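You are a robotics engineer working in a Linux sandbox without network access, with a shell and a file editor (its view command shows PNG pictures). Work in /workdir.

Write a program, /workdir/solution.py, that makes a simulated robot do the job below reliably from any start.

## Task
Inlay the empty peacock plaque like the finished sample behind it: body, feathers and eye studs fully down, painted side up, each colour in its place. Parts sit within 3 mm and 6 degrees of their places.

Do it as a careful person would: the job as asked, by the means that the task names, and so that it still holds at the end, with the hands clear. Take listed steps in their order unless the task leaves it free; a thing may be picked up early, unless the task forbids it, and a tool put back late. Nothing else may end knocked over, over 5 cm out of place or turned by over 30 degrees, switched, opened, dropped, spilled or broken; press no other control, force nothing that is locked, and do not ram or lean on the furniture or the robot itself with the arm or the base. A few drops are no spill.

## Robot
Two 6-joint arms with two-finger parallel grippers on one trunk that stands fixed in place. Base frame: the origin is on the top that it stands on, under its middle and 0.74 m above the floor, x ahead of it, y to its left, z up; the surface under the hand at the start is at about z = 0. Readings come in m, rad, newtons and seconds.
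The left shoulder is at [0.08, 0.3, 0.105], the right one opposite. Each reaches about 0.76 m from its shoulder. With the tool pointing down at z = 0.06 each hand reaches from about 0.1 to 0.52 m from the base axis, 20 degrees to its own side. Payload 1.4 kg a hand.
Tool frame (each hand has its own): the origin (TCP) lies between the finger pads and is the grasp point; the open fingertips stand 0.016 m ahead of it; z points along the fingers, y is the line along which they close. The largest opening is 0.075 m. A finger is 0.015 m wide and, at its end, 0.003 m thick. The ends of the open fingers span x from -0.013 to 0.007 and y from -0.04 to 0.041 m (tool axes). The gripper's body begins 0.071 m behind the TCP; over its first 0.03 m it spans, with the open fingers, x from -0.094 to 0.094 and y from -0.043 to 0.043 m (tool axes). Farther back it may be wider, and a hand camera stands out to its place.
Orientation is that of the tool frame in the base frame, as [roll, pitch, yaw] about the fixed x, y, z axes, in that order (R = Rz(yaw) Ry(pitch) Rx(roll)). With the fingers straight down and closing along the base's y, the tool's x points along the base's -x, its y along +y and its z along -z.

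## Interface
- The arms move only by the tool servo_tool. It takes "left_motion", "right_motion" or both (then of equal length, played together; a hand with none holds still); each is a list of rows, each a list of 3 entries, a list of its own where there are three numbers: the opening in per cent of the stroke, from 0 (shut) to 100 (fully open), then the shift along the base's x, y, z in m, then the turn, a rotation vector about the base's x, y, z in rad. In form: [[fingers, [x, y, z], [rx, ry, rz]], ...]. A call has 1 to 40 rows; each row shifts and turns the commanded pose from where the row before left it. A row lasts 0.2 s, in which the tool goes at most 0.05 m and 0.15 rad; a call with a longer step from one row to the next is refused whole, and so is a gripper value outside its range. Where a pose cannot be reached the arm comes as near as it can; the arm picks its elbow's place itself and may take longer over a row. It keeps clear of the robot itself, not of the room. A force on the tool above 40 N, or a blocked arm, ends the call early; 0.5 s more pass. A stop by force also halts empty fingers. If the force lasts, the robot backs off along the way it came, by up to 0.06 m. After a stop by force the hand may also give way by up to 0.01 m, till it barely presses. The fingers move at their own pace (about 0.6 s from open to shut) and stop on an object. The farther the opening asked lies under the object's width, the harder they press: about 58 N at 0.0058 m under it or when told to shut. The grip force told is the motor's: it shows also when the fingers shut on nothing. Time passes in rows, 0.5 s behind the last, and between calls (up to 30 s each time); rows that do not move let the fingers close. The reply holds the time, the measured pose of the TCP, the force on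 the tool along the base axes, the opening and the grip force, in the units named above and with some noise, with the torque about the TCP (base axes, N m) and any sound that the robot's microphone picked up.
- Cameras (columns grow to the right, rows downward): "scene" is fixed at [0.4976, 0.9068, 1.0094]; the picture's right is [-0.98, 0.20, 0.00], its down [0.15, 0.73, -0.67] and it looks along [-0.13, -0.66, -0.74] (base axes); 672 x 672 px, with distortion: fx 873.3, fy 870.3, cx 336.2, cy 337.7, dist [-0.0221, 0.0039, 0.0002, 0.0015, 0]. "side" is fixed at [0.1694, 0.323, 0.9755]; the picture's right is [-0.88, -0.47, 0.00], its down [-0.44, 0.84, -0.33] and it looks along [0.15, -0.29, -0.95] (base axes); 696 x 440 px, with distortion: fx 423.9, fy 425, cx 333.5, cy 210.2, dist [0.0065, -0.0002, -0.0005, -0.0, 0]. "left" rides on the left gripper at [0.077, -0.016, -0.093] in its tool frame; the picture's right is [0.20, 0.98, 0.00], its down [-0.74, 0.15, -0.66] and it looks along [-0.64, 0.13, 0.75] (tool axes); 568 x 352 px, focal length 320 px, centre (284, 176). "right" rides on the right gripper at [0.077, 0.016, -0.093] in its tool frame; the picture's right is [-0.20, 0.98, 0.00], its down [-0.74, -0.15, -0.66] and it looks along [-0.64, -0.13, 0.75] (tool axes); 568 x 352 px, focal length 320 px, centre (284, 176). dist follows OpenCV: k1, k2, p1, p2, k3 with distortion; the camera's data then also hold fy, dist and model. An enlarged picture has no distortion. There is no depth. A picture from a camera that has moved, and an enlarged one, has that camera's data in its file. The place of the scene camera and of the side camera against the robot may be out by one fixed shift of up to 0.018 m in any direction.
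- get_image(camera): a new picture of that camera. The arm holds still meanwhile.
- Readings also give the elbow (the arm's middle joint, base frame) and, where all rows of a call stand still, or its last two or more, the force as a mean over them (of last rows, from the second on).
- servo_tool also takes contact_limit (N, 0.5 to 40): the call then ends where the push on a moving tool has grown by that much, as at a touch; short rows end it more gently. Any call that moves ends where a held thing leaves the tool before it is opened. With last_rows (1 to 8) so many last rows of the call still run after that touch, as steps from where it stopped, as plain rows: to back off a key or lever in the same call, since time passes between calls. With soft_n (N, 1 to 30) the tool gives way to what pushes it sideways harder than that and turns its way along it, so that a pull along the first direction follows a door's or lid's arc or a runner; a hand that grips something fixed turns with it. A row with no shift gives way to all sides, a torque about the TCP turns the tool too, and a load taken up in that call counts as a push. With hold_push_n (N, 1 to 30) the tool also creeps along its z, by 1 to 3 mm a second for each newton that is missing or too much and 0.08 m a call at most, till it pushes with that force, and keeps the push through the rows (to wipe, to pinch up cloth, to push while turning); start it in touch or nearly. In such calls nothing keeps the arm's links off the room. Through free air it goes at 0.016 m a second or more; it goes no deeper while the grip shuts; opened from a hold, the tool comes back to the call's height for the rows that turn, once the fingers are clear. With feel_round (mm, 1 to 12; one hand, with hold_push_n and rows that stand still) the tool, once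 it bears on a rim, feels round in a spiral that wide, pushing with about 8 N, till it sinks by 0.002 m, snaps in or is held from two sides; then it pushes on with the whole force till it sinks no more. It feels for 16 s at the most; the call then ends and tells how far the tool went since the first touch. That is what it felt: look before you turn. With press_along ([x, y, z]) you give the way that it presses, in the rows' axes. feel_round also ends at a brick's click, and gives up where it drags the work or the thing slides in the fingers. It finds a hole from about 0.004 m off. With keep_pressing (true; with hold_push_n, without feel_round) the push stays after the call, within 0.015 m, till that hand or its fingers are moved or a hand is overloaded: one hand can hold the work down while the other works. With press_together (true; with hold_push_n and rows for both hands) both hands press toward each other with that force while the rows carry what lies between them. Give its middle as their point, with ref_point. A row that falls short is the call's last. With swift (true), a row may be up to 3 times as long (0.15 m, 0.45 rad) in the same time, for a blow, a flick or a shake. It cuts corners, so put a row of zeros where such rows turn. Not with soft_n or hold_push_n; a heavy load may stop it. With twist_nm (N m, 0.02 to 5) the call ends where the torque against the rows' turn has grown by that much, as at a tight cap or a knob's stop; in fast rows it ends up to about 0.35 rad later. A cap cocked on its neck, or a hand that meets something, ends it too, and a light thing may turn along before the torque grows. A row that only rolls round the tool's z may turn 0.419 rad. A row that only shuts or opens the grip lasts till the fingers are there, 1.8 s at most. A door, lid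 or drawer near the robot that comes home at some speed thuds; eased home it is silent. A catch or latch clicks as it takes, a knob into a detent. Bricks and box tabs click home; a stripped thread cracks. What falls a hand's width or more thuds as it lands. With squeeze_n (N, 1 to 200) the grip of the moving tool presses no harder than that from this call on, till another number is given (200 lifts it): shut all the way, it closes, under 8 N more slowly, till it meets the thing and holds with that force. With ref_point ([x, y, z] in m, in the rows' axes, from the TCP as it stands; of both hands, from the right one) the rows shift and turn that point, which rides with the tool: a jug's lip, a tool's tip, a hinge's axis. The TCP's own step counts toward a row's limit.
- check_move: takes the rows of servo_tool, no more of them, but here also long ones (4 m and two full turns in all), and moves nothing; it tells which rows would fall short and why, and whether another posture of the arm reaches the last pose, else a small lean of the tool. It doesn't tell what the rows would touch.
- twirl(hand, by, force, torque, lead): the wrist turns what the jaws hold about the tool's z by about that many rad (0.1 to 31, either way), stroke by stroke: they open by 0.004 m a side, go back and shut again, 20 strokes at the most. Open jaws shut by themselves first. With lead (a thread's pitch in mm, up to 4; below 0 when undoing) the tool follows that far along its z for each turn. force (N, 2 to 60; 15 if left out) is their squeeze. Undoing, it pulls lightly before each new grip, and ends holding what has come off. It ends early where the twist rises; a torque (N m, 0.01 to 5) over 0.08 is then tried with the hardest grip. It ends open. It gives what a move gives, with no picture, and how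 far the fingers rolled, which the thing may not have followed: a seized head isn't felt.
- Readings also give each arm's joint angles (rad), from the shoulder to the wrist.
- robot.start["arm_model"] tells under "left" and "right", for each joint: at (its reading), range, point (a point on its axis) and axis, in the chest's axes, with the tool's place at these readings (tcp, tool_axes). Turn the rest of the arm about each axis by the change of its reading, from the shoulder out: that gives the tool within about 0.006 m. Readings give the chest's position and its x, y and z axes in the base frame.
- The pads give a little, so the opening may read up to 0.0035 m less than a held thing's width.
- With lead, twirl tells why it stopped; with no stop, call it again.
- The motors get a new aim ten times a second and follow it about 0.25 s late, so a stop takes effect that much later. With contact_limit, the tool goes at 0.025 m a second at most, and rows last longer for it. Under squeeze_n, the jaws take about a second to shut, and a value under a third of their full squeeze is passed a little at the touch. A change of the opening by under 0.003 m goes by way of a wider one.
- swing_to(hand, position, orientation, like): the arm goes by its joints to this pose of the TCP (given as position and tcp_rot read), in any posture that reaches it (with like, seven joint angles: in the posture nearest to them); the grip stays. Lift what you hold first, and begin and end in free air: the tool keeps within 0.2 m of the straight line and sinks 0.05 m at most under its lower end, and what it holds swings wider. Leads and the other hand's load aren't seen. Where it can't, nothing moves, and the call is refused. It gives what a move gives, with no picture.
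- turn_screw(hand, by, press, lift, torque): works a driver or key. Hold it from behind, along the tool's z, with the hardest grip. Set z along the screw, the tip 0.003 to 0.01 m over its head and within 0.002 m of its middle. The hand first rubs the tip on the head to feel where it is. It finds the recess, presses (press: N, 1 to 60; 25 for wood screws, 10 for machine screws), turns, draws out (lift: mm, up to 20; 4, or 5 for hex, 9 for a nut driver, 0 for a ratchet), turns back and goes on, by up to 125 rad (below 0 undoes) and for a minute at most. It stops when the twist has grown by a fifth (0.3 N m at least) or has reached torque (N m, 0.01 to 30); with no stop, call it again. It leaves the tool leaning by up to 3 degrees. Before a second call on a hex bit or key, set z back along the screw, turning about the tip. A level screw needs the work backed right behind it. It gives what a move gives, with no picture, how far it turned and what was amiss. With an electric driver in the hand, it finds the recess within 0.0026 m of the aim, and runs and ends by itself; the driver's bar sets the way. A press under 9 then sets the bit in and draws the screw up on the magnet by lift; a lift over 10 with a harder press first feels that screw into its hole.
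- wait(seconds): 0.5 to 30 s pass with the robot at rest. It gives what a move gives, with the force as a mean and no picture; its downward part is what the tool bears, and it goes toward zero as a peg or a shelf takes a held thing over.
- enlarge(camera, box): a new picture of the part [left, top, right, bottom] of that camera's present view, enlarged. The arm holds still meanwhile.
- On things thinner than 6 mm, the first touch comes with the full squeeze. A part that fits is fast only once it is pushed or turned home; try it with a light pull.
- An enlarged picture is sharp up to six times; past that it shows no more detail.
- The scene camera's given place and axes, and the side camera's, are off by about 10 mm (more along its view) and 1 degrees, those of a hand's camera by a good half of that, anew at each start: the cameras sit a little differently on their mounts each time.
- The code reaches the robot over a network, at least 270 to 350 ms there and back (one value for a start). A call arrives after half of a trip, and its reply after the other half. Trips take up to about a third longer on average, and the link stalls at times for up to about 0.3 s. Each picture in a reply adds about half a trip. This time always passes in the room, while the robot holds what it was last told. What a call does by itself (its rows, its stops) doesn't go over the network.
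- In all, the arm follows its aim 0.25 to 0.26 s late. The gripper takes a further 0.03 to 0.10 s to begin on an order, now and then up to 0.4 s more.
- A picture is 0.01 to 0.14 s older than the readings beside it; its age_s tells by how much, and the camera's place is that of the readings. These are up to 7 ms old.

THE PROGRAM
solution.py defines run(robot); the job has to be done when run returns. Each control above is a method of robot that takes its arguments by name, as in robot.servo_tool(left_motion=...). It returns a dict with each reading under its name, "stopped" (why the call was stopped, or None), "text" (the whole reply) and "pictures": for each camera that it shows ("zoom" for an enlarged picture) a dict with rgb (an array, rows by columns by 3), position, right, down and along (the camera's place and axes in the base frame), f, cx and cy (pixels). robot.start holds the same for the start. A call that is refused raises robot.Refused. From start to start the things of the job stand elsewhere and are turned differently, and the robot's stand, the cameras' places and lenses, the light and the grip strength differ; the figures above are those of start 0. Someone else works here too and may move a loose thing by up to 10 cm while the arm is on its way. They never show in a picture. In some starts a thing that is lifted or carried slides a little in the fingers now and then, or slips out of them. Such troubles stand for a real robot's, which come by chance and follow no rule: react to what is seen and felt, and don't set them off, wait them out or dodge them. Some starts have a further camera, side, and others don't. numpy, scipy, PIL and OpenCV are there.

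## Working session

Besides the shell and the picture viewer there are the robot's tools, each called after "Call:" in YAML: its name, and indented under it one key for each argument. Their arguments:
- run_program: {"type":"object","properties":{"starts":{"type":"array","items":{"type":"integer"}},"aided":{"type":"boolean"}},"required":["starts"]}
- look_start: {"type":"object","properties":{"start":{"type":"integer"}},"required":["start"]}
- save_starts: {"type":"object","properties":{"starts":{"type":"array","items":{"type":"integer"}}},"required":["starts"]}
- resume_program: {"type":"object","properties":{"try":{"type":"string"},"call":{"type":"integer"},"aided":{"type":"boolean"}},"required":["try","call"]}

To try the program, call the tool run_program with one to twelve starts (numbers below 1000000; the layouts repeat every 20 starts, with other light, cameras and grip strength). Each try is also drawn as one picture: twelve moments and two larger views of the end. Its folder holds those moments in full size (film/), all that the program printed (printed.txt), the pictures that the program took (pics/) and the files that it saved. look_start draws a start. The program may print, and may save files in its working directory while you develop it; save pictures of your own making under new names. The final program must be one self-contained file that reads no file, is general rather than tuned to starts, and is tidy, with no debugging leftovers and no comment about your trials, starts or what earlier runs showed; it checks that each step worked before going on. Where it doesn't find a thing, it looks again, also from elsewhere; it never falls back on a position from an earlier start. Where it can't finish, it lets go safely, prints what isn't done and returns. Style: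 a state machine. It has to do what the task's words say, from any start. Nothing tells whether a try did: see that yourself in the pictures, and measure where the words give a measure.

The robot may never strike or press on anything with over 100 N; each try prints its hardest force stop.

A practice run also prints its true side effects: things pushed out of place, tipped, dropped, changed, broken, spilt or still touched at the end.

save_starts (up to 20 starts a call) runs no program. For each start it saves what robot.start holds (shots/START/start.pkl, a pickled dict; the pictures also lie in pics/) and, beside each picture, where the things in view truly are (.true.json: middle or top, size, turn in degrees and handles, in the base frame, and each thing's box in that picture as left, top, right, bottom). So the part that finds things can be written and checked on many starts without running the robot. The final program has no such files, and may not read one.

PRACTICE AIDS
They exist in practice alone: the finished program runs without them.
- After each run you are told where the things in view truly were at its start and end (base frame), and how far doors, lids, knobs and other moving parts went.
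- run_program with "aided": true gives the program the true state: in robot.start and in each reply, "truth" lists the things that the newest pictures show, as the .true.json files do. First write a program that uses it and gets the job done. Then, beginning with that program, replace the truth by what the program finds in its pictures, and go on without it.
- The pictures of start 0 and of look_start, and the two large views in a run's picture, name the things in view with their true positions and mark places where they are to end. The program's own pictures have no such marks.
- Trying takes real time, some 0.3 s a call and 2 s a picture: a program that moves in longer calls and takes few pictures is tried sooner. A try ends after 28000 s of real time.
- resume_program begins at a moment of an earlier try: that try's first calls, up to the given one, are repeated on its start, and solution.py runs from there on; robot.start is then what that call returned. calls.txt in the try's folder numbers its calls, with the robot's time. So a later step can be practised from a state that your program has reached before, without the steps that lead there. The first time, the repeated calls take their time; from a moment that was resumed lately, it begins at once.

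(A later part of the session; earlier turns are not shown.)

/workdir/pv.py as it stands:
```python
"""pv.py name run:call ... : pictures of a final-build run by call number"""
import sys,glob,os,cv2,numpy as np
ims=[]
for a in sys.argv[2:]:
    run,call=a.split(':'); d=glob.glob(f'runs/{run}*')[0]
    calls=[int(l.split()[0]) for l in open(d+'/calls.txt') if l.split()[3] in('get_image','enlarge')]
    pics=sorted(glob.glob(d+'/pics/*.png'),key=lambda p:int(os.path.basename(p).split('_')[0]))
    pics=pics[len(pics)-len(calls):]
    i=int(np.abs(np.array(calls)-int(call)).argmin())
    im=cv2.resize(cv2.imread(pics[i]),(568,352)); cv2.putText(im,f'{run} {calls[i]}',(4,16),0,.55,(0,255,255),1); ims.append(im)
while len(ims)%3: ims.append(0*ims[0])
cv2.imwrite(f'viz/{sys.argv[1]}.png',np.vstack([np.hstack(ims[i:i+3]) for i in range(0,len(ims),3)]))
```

```bash
cd /workdir; cat build.py; cat dev.py; ls runs/031_start334 runs/031_start334/film; ls runs/031_start334/pics | wc -l; awk '$4=="get_image"||$4=="enlarge"{printf "%s:%s ",$1,$2}' runs/031_start334/calls.txt
```

```text
"""build.py [final | dev.py [runs/X/st/NNNN_STATE.bin [hook.py]]]"""
import glob,sys,base64
parts=sorted(glob.glob('/workdir/src/[a-y]_*.py'))
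text=''.join(open(p).read() for p in parts)
open('/workdir/core.py','w').write(text)
if len(sys.argv)>1:
    text+='' if sys.argv[1]=='final' else open(sys.argv[1]).read()
    if len(sys.argv)>2 and sys.argv[2]!='-': text=text.replace('_RESUME = None','_RESUME = %r'%base64.b64encode(open(sys.argv[2],'rb').read()))
    if len(sys.argv)>3: text+=open(sys.argv[3]).read()
    open('/workdir/solution.py','w').write(text)


# ======================= development wrapper (not part of the final program) =======================
import os as _os, io as _io, time as _time, pickle as _pickle, traceback as _tb, builtins as _bi, base64 as _b64, zlib as _zl
np.set_printoptions(precision=1, suppress=True, linewidth=200)
_RESUME = None
_LOG = open("dev.txt", "w"); _T0 = _time.time(); _S = dict(n=0, t=0.0, view=None, items=[], k=0, job=None, state="")
_os.makedirs("ov", exist_ok=True); _os.makedirs("st", exist_ok=True)
def _log(*a): _bi.print(f"[{_S['n']:4d} {_S['t']:6.1f} {_time.time()-_T0:4.0f}]", *a, file=_LOG, flush=True)
def print(*a):
    import sys
    if sys.exc_info()[0] and not issubclass(sys.exc_info()[0], Setback): _log("BUG", _tb.format_exc()); _bi.print("BUG", _tb.format_exc()[-400:])
    _log("PRINT", *a); _bi.print(_S["n"], str(a[0])[:110])
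def _v6(T): v = vector_of(T); return np.r_[v[:3] * 1e3, v[3:] / DEG]
_NAMES = {id(BODY): "body", id(FEATHER): "feather", id(STUD): "stud", id(PLAQUE): "plaque"}
class _Robot:
    def __init__(s, r): s._r = r; s.start = r.start; s.Refused = r.Refused
    def __getattr__(s, name):
        def call(**k):
            try: o = getattr(s._r, name)(**k)
            finally: _S["n"] += 1
            _S["t"] = o.get("t", _S["t"])
            if name == "servo_tool":
                h = "left" if "left_motion" in k else "right"; rows = k[h + "_motion"]
                extra = {a: b for a, b in k.items() if "motion" not in a}
                odd = {a: b for a, b in o.items() if not a.startswith(("left_", "right_", "chest", "stopped")) and "joints allow" not in a and a not in ("t", "text", "pictures", "truth")}
                j = _S["job"]; rel = ""
                if _S["state"] in ("INSERT", "ALIGN") and j.target is not None and j.in_hand is not None:
                    j.arm.note(o); rel = f"rel {_v6(inv(j.target) @ j.arm.pose @ j.in_hand)} tips {apply(inv(j.in_hand), np.reshape(finger_rings(j.arm.gap), (-1, 3)))[:, 2].min()*1e3:.1f}"
                _log("  servo", h[0], len(rows), f"g{rows[0][0]:.0f}", np.sum([r[1] for r in rows], 0) * 1e3, np.sum([r[2] for r in rows], 0) / DEG, "->", np.array(o[h + "_position"]) * 1e3,
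                     "F", np.array(o[h + "_contact_force"]), f"gap {o[h + '_finger_gap']*1e3:.1f}", rel, extra or "", o["stopped"] or "", odd or "")
            elif name == "check_move": _log("  check", o["text"][:160])
            if "truth" in o and o["truth"]: _S["truth"] = o["truth"]
            return o
        return call
def _flush():
    v = _S["view"]
    if v is None: return
    im = np.clip(v.rgb * min(2.2, 190 / max(60, np.percentile(v.rgb, 95))), 0, 255).astype("u1"); im = cv2.resize(im, None, fx=1.5, fy=1.5, interpolation=cv2.INTER_CUBIC)
    for shape, pose, good in _S["items"]:
        for u in (v.project(apply(pose, shape.edges(apply(inv(pose), v.eye))[0])) + .5) * 1.5 - .5:
            if 0 <= u[0] < im.shape[1] - 1 and 0 <= u[1] < im.shape[0] - 1: im[int(round(u[1])), int(round(u[0]))] = (255, 255, 255) if good else (255, 0, 0)
    cv2.putText(im, _S["tag"], (4, 16), 0, .55, (255, 255, 0), 1); cv2.imwrite(f"ov/{_S['vn']:04d}.jpg", im[..., ::-1], [1, 90]); _S["view"] = None
_look = Arm.look
def _look2(self, points=None):
    _flush(); v = _look(self, points); _S.update(view=v, items=[], vn=_S["n"], tag=f"{_S['n']} {_S['state']} {self.name}")
    _log("  look", self.name[0], f"x{v.scale:.1f}", "q", np.round(v.reading / DEG))
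    j = _S["job"]
    _pickle.dump(dict(png=cv2.imencode(".png", v.rgb)[1], focal=v.focal, middle=v.middle, reading=v.reading, gap=v.gap, side=self.side, offsets=self.offsets, mount=self.mount, white=self.white, robot=v.robot,
                      calibrated=self.calibrated, plaque=j.plaque, in_hand=j.in_hand, paint=j.part and j.part.paint, truth=_S.get("truth"),
                      parts=[(p.paint, p.pose, p.seat and p.seat.name, p is j.part) for p in j.room.parts]), open(f"ov/{_S['n']:04d}.pkl", "wb"))
    return v
Arm.look = _look2
_fit = fit_pose
def fit_pose(views, shape, paint, pose, *a, **k):
    f = _fit(views, shape, paint, pose, *a, **k); who = _tb.extract_stack(limit=2)[0].name
    if who not in ("fit_blob", "fit_in_seat"):
        if id(shape) in _NAMES: _S["items"].append((shape, f.pose, f.good))
        _log("    fit", who, paint, _v6(f.pose), "moved", _v6(inv(pose) @ f.pose), f"s{f.support:.2f} n{f.count}")
    return f
_enter = Job.enter
def _enter2(self, f):
    _S["items"].append((f.shape, f.pose, True)); _log("    det", f.paint, _v6(f.pose), f"q{f.quality:.0f}", "askew" * f.askew); _enter(self, f)
Job.enter = _enter2
_fit_in_seat = fit_in_seat
def fit_in_seat(view, part, seat, *a):
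    r = _fit_in_seat(view, part, seat, *a)
    if r: _S["items"].append((part.shape, r[0].pose, r[1]))
    _log("    seated", _NAMES[id(part.shape)], r and f"{_v6(inv(seat) @ r[0].pose)} {r[1]} s{r[0].support:.2f} n{r[0].count}"); return r
_SHARED = {k: v for k, v in list(globals().items()) if isinstance(v, Solid)}
def _dump(job, state):
    ids = {id(v): k for k, v in _SHARED.items()}; ids.update({id(a): a.name for a in job.arms})
    class P(_pickle.Pickler):
        def persistent_id(s, o):
            if isinstance(o, type) and o.__name__ in ("Part", "Seat", "Transfer"): return o.__name__
            return ids.get(id(o))
    b = _io.BytesIO(); r = job.room
    P(b).dump(dict(state=state.name, n=_S["n"], job={k: v for k, v in vars(job).items() if k not in ("arms", "viewpoints", "room")}, parts=r.parts, jig=r.jig, sample=r.sample if len(r.sample) > 1 else None, known=np.packbits(r.clutter.known),
                   arms=[{k: v for k, v in vars(a).items() if k not in ("robot", "partner")} for a in job.arms]))
    open(f"st/{_S['n']:04d}_{state.name}.bin", "wb").write(_zl.compress(b.getvalue()))
def _restore(job, data):
    class U(_pickle.Unpickler):
        def persistent_load(s, k): return {"left": job.arms[0], "right": job.arms[1], **globals()}[k]
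    d = U(_io.BytesIO(_zl.decompress(data))).load(); r = job.room
    vars(job).update(d["job"]); r.parts, r.jig, r.sample = d["parts"], d["jig"], d["sample"] or r.sample; _S["n"] = d["n"]
    r.clutter.add(np.unpackbits(d["known"])[:r.clutter.known.size].reshape(r.clutter.known.shape) > 0)
    for a, v in zip(job.arms, d["arms"]): vars(a).update(v)
    return State[d["state"]]
_step = Job.step
def _step2(self, state):
    _S["job"] = self; _S["state"] = state.name; extra = ""
    if state.name == "APPROACH":
        t = self.transfer; extra = f"{self.seat and self.seat.name} {self.part.paint} at {_v6(self.part.pose)} {t.kind} {t.arm.name} tilt {180-lean(t.grip)/DEG:.0f} cost {t.cost:.1f} goal {_v6(t.goal)}"
    if state.name == "READ_SAMPLE": extra = f"plaque {_v6(self.plaque)} " + " ".join(f"{a.offsets/DEG} {_v6(inv(a.told_mount)@a.mount)}" for a in self.arms)
    if state.name == "SURVEY": extra = " ".join(s.paint for s in self.seats)
    if state.name == "CHOOSE":
        extra = f"missing {dict(self.missing())} known {len(self.room.parts)}"
        m = np.uint8(self.room.clutter.known) * 100 + np.uint8(self.room.clutter.field > 0) * 100; m = cv2.cvtColor(cv2.resize(m, None, fx=3, fy=3, interpolation=0), cv2.COLOR_GRAY2BGR)
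        for sh, po in self.screens() + self.room.robot: cv2.polylines(m, [np.int32((apply(po, at_height(sh.loops[0], 0))[:, :2] - Clutter.CORNER) / Clutter.CELL * 3)], True, (0, 0, 255))
        cv2.imwrite("ov/map.png", m)
    _log("STATE", state.name, extra)
    try: _dump(self, state)
    except Exception as e: _log("dump failed", e)
    return _step(self, state)
Job.step = _step2
def _hook(job, state): return state
def run(robot):
    try:
        job = Job(_Robot(robot))
        if _RESUME is None: job.run()
        else:
            state = _hook(job, _restore(job, _b64.b64decode(_RESUME)))
            while state: state = job.step(state)
    except Exception: _log(_tb.format_exc()); _bi.print(_tb.format_exc()[-900:])
    _flush(); _log("END"); _bi.print("calls", _S["n"], "sim", _S["t"], "real", round(_time.time() - _T0))
runs/031_start334:
calls.txt
film
film.png
pics
printed.txt
solution.py

runs/031_start334/film:
00_0s.png
01_59s.png
02_102s.png
03_179s.png
04_294s.png
05_423s.png
06_658s.png
07_863s.png
08_1069s.png
09_1316s.png
10_1540s.png
11_1873s.png
382
4:9.4 6:12.1 8:19.9 11:23.5 14:29.0 17:34.5 20:38.0 24:49.3 27:59.2 29:65.0 31:69.6 33:73.0 35:79.8 37:86.2 39:90.7 41:96.9 43:102.2 45:105.9 47:111.6 49:117.2 52:127.0 54:132.5 56:143.1 58:150.8 61:160.8 65:169.4 72:184.2 81:202.7 83:209.0 88:220.8 94:231.9 97:237.6 109:269.3 112:280.7 117:291.8 124:308.0 133:337.6 144:361.5 146:374.9 151:385.5 159:402.4 166:423.3 170:432.2 178:449.6 183:460.4 192:479.5 194:482.7 199:494.1 206:508.6 217:532.7 220:536.5 226:548.1 232:562.4 244:587.9 246:593.7 250:602.4 257:617.0 264:628.7 268:637.9 274:650.3 283:668.9 285:674.4 289:682.8 296:697.5 303:709.0 307:718.3 314:733.5 326:759.6 328:765.7 333:776.6 340:791.4 347:803.7 351:812.9 357:825.3 369:857.7 371:863.3 376:874.3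 385:894.4 392:905.8 397:917.4 403:930.0 408:941.1 419:965.6 421:971.2 425:979.8 433:997.1 440:1008.7 444:1017.4 451:1032.6 454:1038.7 465:1063.3 467:1069.5 472:1080.6 478:1093.0 485:1104.3 489:1113.2 496:1128.2 505:1148.0 507:1154.2 512:1164.8 520:1182.1 527:1193.9 532:1205.7 538:1218.2 549:1242.7 552:1250.2 558:1263.8 565:1281.0 575:1303.5 577:1309.1 582:1320.5 588:1332.4 593:1343.0 601:1360.2 603:1364.6 607:1373.5 614:1390.2 617:1395.9 626:1415.8 628:1421.3 630:1426.8 632:1431.2 635:1436.2 639:1449.4 642:1454.5 645:1462.2 647:1468.1 649:1475.1 652:1486.8 654:1491.3 656:1496.1 658:1501.8 660:1505.4 663:1511.4 666:1517.5 669:1525.6 671:1532.4 673:1537.0 677:1549.8 681:1560.2 684:1567.2 687:1572.8 689:1578.1 691:1587.0 693:1593.2 696:1603.9 698:1610.2 700:1616.4 703:1621.2 706:1626.6 709:1636.1 712:1645.4 715:1653.9 717:1659.2 720:1669.7 723:1675.3 725:1681.2 728:1691.4 731:1698.9 733:1704.1 735:1708.7 738:1714.8 741:1723.1 744:1733.6 747:1739.1 750:1744.1 752:1750.3 755:1759.1 758:1766.5 761:1777.2 763:1782.2 766:1787.5 769:1793.4 771:1797.8 774:1806.9 776:1811.0 778:1815.8 780:1822.1 782:1827.0 784:1833.0 787:1841.8 790:1846.0 792:1850.4 794:1855.4 796:1859.5 798:1864.6 800:1868.3 
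```

View /workdir/runs/031_start334/film.png

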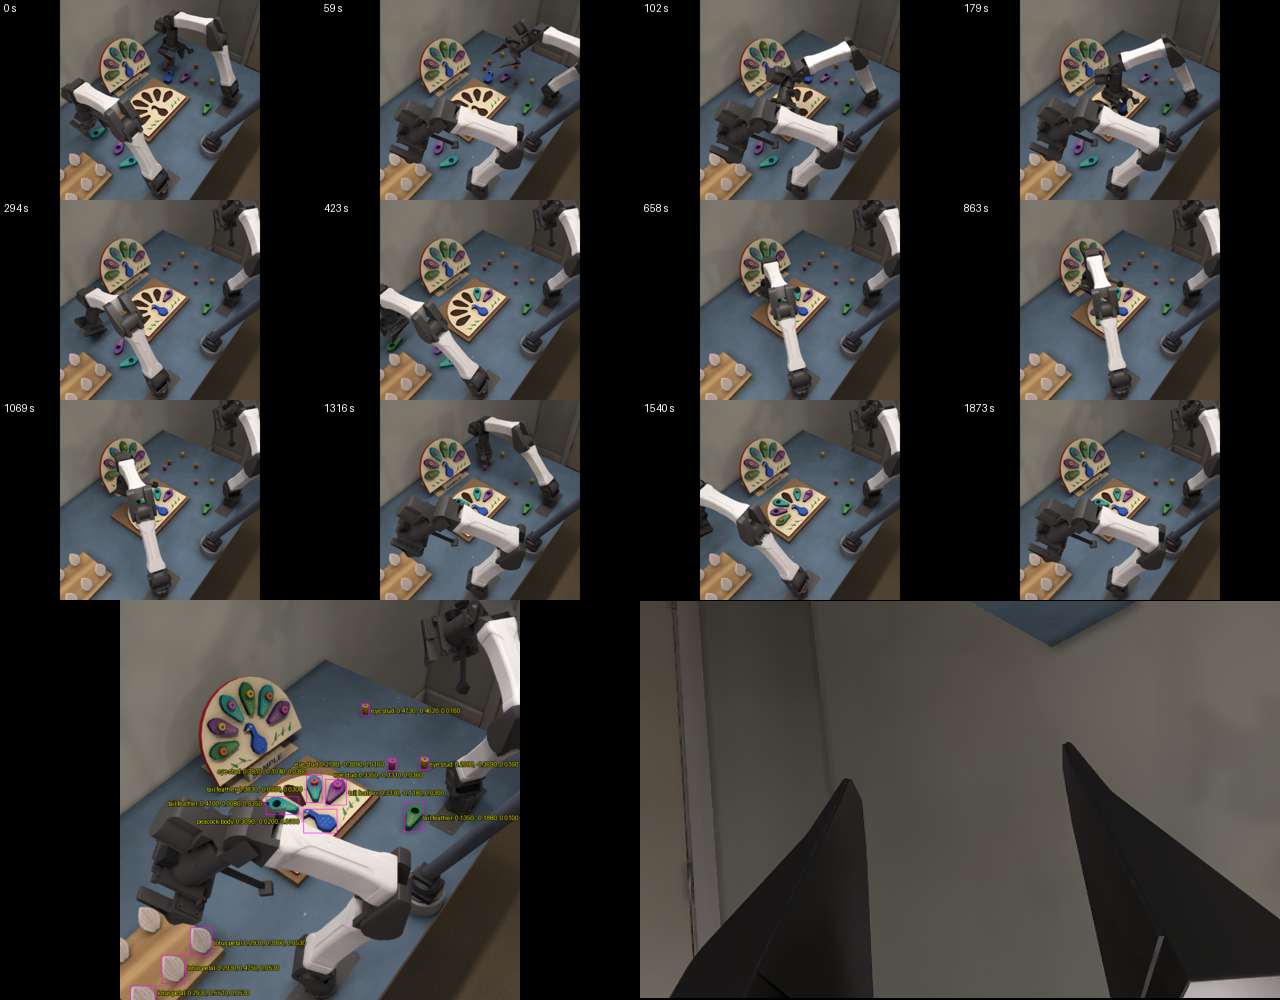

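```bash
cd /workdir && python3 pv.py g334a 031_start334:250 031_start334:257 031_start334:264 031_start334:268 031_start334:274 031_start334:283 031_start334:289 031_start334:296 031_start334:303 031_start334:307 031_start334:314 031_start334:326; sed -n 240,330p runs/031_start334/calls.txt | tr '\n' ';'
```

```text
240 582.7 s servo_tool;241 584.3 s servo_tool;242 586.3 s servo_tool;243 587.5 s servo_tool;244 587.9 s get_image;245 593.3 s servo_tool;246 593.7 s get_image;247 598.0 s servo_tool;248 599.8 s servo_tool;249 602.1 s servo_tool;250 602.4 s get_image;251 605.1 s servo_tool;252 607.1 s servo_tool;253 608.8 s servo_tool;254 610.0 s servo_tool;255 613.6 s servo_tool;256 616.7 s servo_tool;257 617.0 s get_image;258 620.3 s servo_tool;259 622.3 s servo_tool;260 623.4 s servo_tool;261 625.0 s servo_tool;262 627.0 s servo_tool;263 628.4 s servo_tool;264 628.7 s get_image;265 633.5 s servo_tool;266 635.4 s servo_tool;267 637.6 s servo_tool;268 637.9 s get_image;269 640.3 s servo_tool;270 642.0 s servo_tool;271 643.4 s servo_tool;272 647.0 s servo_tool;273 649.8 s servo_tool;274 650.3 s get_image;275 653.5 s servo_tool;276 655.4 s servo_tool;277 658.0 s servo_tool;278 662.0 s servo_tool;279 663.5 s servo_tool;280 665.0 s servo_tool;281 667.1 s servo_tool;282 668.5 s servo_tool;283 668.9 s get_image;284 674.1 s servo_tool;285 674.4 s get_image;286 678.3 s servo_tool;287 680.3 s servo_tool;288 682.5 s servo_tool;289 682.8 s get_image;290 685.7 s servo_tool;291 687.9 s servo_tool;292 689.5 s servo_tool;293 690.8 s servo_tool;294 694.2 s servo_tool;295 697.2 s servo_tool;296 697.5 s get_image;297 700.7 s servo_tool;298 702.5 s servo_tool;299 703.6 s servo_tool;300 705.2 s servo_tool;301 707.3 s servo_tool;302 708.6 s servo_tool;303 709.0 s get_image;304 713.8 s servo_tool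;305 715.7 s servo_tool;306 717.9 s servo_tool;307 718.3 s get_image;308 721.0 s servo_tool;309 723.2 s servo_tool;310 724.9 s servo_tool;311 726.6 s servo_tool;312 730.2 s servo_tool;313 733.1 s servo_tool;314 733.5 s get_image;315 736.9 s servo_tool;316 739.4 s servo_tool;317 741.8 s servo_tool;318 744.3 s servo_tool;319 746.2 s servo_tool;320 748.7 s servo_tool;321 752.8 s servo_tool;322 754.2 s servo_tool;323 755.9 s servo_tool;324 758.0 s servo_tool;325 759.2 s servo_tool;326 759.6 s get_image;327 765.4 s servo_tool;328 765.7 s get_image;329 769.8 s servo_tool;330 772.2 s servo_tool;
```

View /workdir/viz/g334a.png

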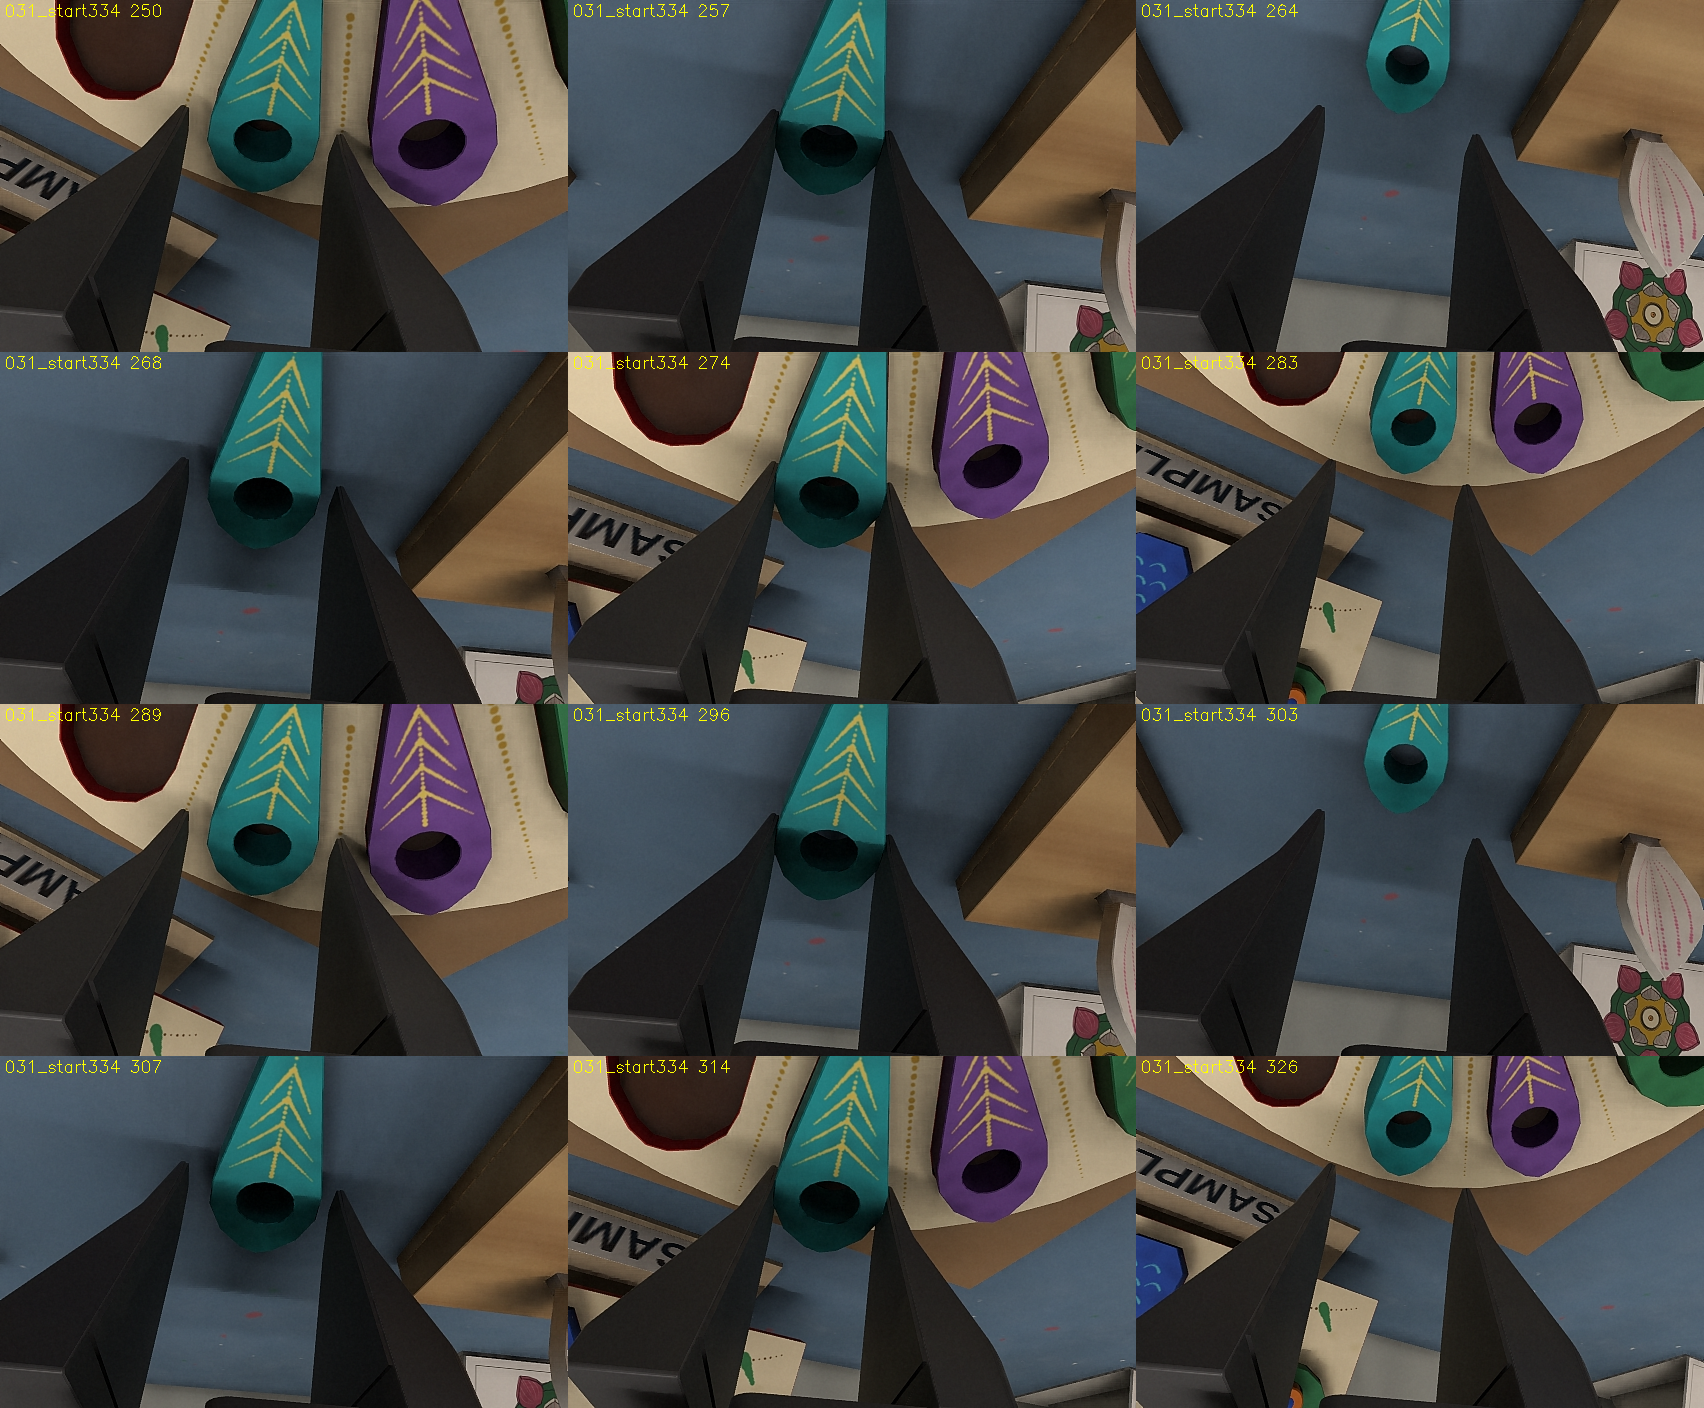

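```bash
cd /workdir && python3 build.py dev.py && cat lg.sh mv.py stl.py edit.py
```

```text
#!/bin/bash
# lg.sh run from to [grep -v pattern]
awk -v a=$2 -v b=$3 '{n=substr($0,2,4)+0} n>=a && n<=b' runs/$1*/dev.txt | grep -vE "${4:-^$}" | sed -E 's/^\[ *([0-9]+) +[0-9.]+ +[0-9]+\]/\1/; s/\[ +/[/g; s/ +/ /g; s/ \]/]/g' | cut -c1-${W:-190}
"""mv.py RUN name cols n1 n2 ... : montage of overlays"""
import sys,glob,cv2,numpy as np
d=glob.glob(f'/workdir/runs/{sys.argv[1]}*')[0]; c=int(sys.argv[3])
ims=[cv2.imread(f'{d}/ov/{int(n):04d}.jpg') for n in sys.argv[4:]]
ims=[cv2.resize(i,(852,528)) for i in ims]
while len(ims)%c: ims.append(0*ims[0])
m=np.vstack([np.hstack(ims[i:i+c]) for i in range(0,len(ims),c)])
if c>2: m=cv2.resize(m,None,fx=2/c,fy=2/c,interpolation=cv2.INTER_AREA)
cv2.imwrite(f'/workdir/viz/{sys.argv[2]}.png',m)
"""load a saved job state offline"""
from off import *
import core, io, zlib, glob
class R0:
    start=pickle.load(open('/workdir/shots/0/start.pkl','rb'))
def state(run,name):
    f=sorted(glob.glob(f'/workdir/runs/{run}*/st/{name}*'))[0]
    job=Job(R0())
    class U(pickle.Unpickler):
        def persistent_load(s,k): return {"left":job.arms[0],"right":job.arms[1],**vars(core)}[k]
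    d=U(io.BytesIO(zlib.decompress(open(f,'rb').read()))).load(); r=job.room
    vars(job).update(d["job"]); r.parts,r.jig,r.sample=d["parts"],d["jig"],d["sample"] or r.sample
    r.clutter.add(np.unpackbits(d["known"])[:r.clutter.known.size].reshape(r.clutter.known.shape)>0)
    for a,v in zip(job.arms,d["arms"]): vars(a).update(v)
    return job
def show(t):
    return t and f"{t.kind} {t.arm.name} tilt {180-lean(t.grip)/DEG:.0f} cost {t.cost:.1f} goal {v6(t.goal).round()}"
def sub(p,*pairs):
    p='/workdir/'+p; s=open(p).read()
    for a,b in zip(pairs[::2],pairs[1::2]):
        assert s.count(a)==1,(p,s.count(a),a)
        s=s.replace(a,b)
    open(p,'w').write(s)
def cut(p,first,last,new):
    """replace from the text first up to (not including) the text last"""
    p='/workdir/'+p; s=open(p).read(); assert s.count(first)==1,(s.count(first),first)
    i=s.index(first); j=s.index(last,i+1) if last else len(s); open(p,'w').write(s[:i]+new+s[j:])
```

Call:
run_program:
  starts: [334]

```text
start 334: the program ran to its end; ended at 1164 s after 502 calls; force stops 0; side effects: none; picture: runs/032_start334/film.png
truly, at the start (base frame, m): peacock body middle [0.421, -0.257, 0.01], turned -166.0 degrees; tail feather middle [0.57, 0.153, 0.01], turned -54.0 degrees; eye stud middle [0.494, -0.354, 0.016], turned -120.0 degrees; tail feather middle [0.35, -0.309, 0.01], turned -178.0 degrees; eye stud middle [0.209, -0.369, 0.016], turned -114.0 degrees; tail feather middle [0.245, 0.285, 0.01], turned 154.0 degrees; eye stud middle [0.488, -0.297, 0.016], turned -120.0 degrees; tail feather middle [0.135, -0.188, 0.01], turned -167.0 degrees; eye stud middle [0.473, -0.462, 0.016], turned -96.0 degrees; tail feather middle [0.465, 0.257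, 0.01], turned -13.0 degrees; eye stud middle [0.348, -0.424, 0.016], turned 141.0 degrees; tail feather middle [0.334, 0.25, 0.01], turned 21.0 degrees; eye stud middle [0.278, -0.309, 0.016], turned -82.0 degrees; lotus petal middle [0.413, 0.433, 0.053], turned -90.0 degrees; lotus petal middle [0.293, 0.399, 0.053], turned -90.0 degrees; petal rack middle [0.347, 0.475, 0.014], turned -90.0 degrees
truly, at the end (base frame, m): peacock body middle [0.311, -0.019, 0.03], turned -91.0 degrees; tail feather middle [0.335, 0.079, 0.03], turned -10.0 degrees; eye stud middle [0.392, -0.103, 0.036], turned -152.0 degrees; tail feather middle [0.334, -0.118, 0.03], turned -170.0 degrees; eye stud middle [0.392, 0.065, 0.036], turned -154.0 degrees; tail feather middle [0.414, 0.008, 0.03], turned -75.0 degrees; eye stud middle [0.336, -0.13, 0.036], turned -49.0 degrees; tail feather middle [0.414, -0.047, 0.03], turned -106.0 degrees; eye stud middle [0.426, -0.05, 0.036], turned 128.0 degrees; tail feather middle [0.384, -0.094, 0.03], turned -138.0 degrees; eye stud middle [0.336, 0.092, 0.036], turned 96.0 degrees; tail feather middle [0.384, 0.055, 0.03], turned -42.0 degrees; eye stud middle [0.426, 0.011, 0.036], turned 70.0 degrees; lotus petal middle [0.293, 0.399, 0.053], turned -90.0 degrees; lotus petal middle [0.293, 0.475, 0.053], turned -90.0 degrees; lotus petal middle [0.293, 0.551, 0.053], turned -90.0 degrees
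238 the teal part is not down in the seat of feather 3
329 grip: the part is not between the fingers
calls 502 sim 1163.7 real 1394
```

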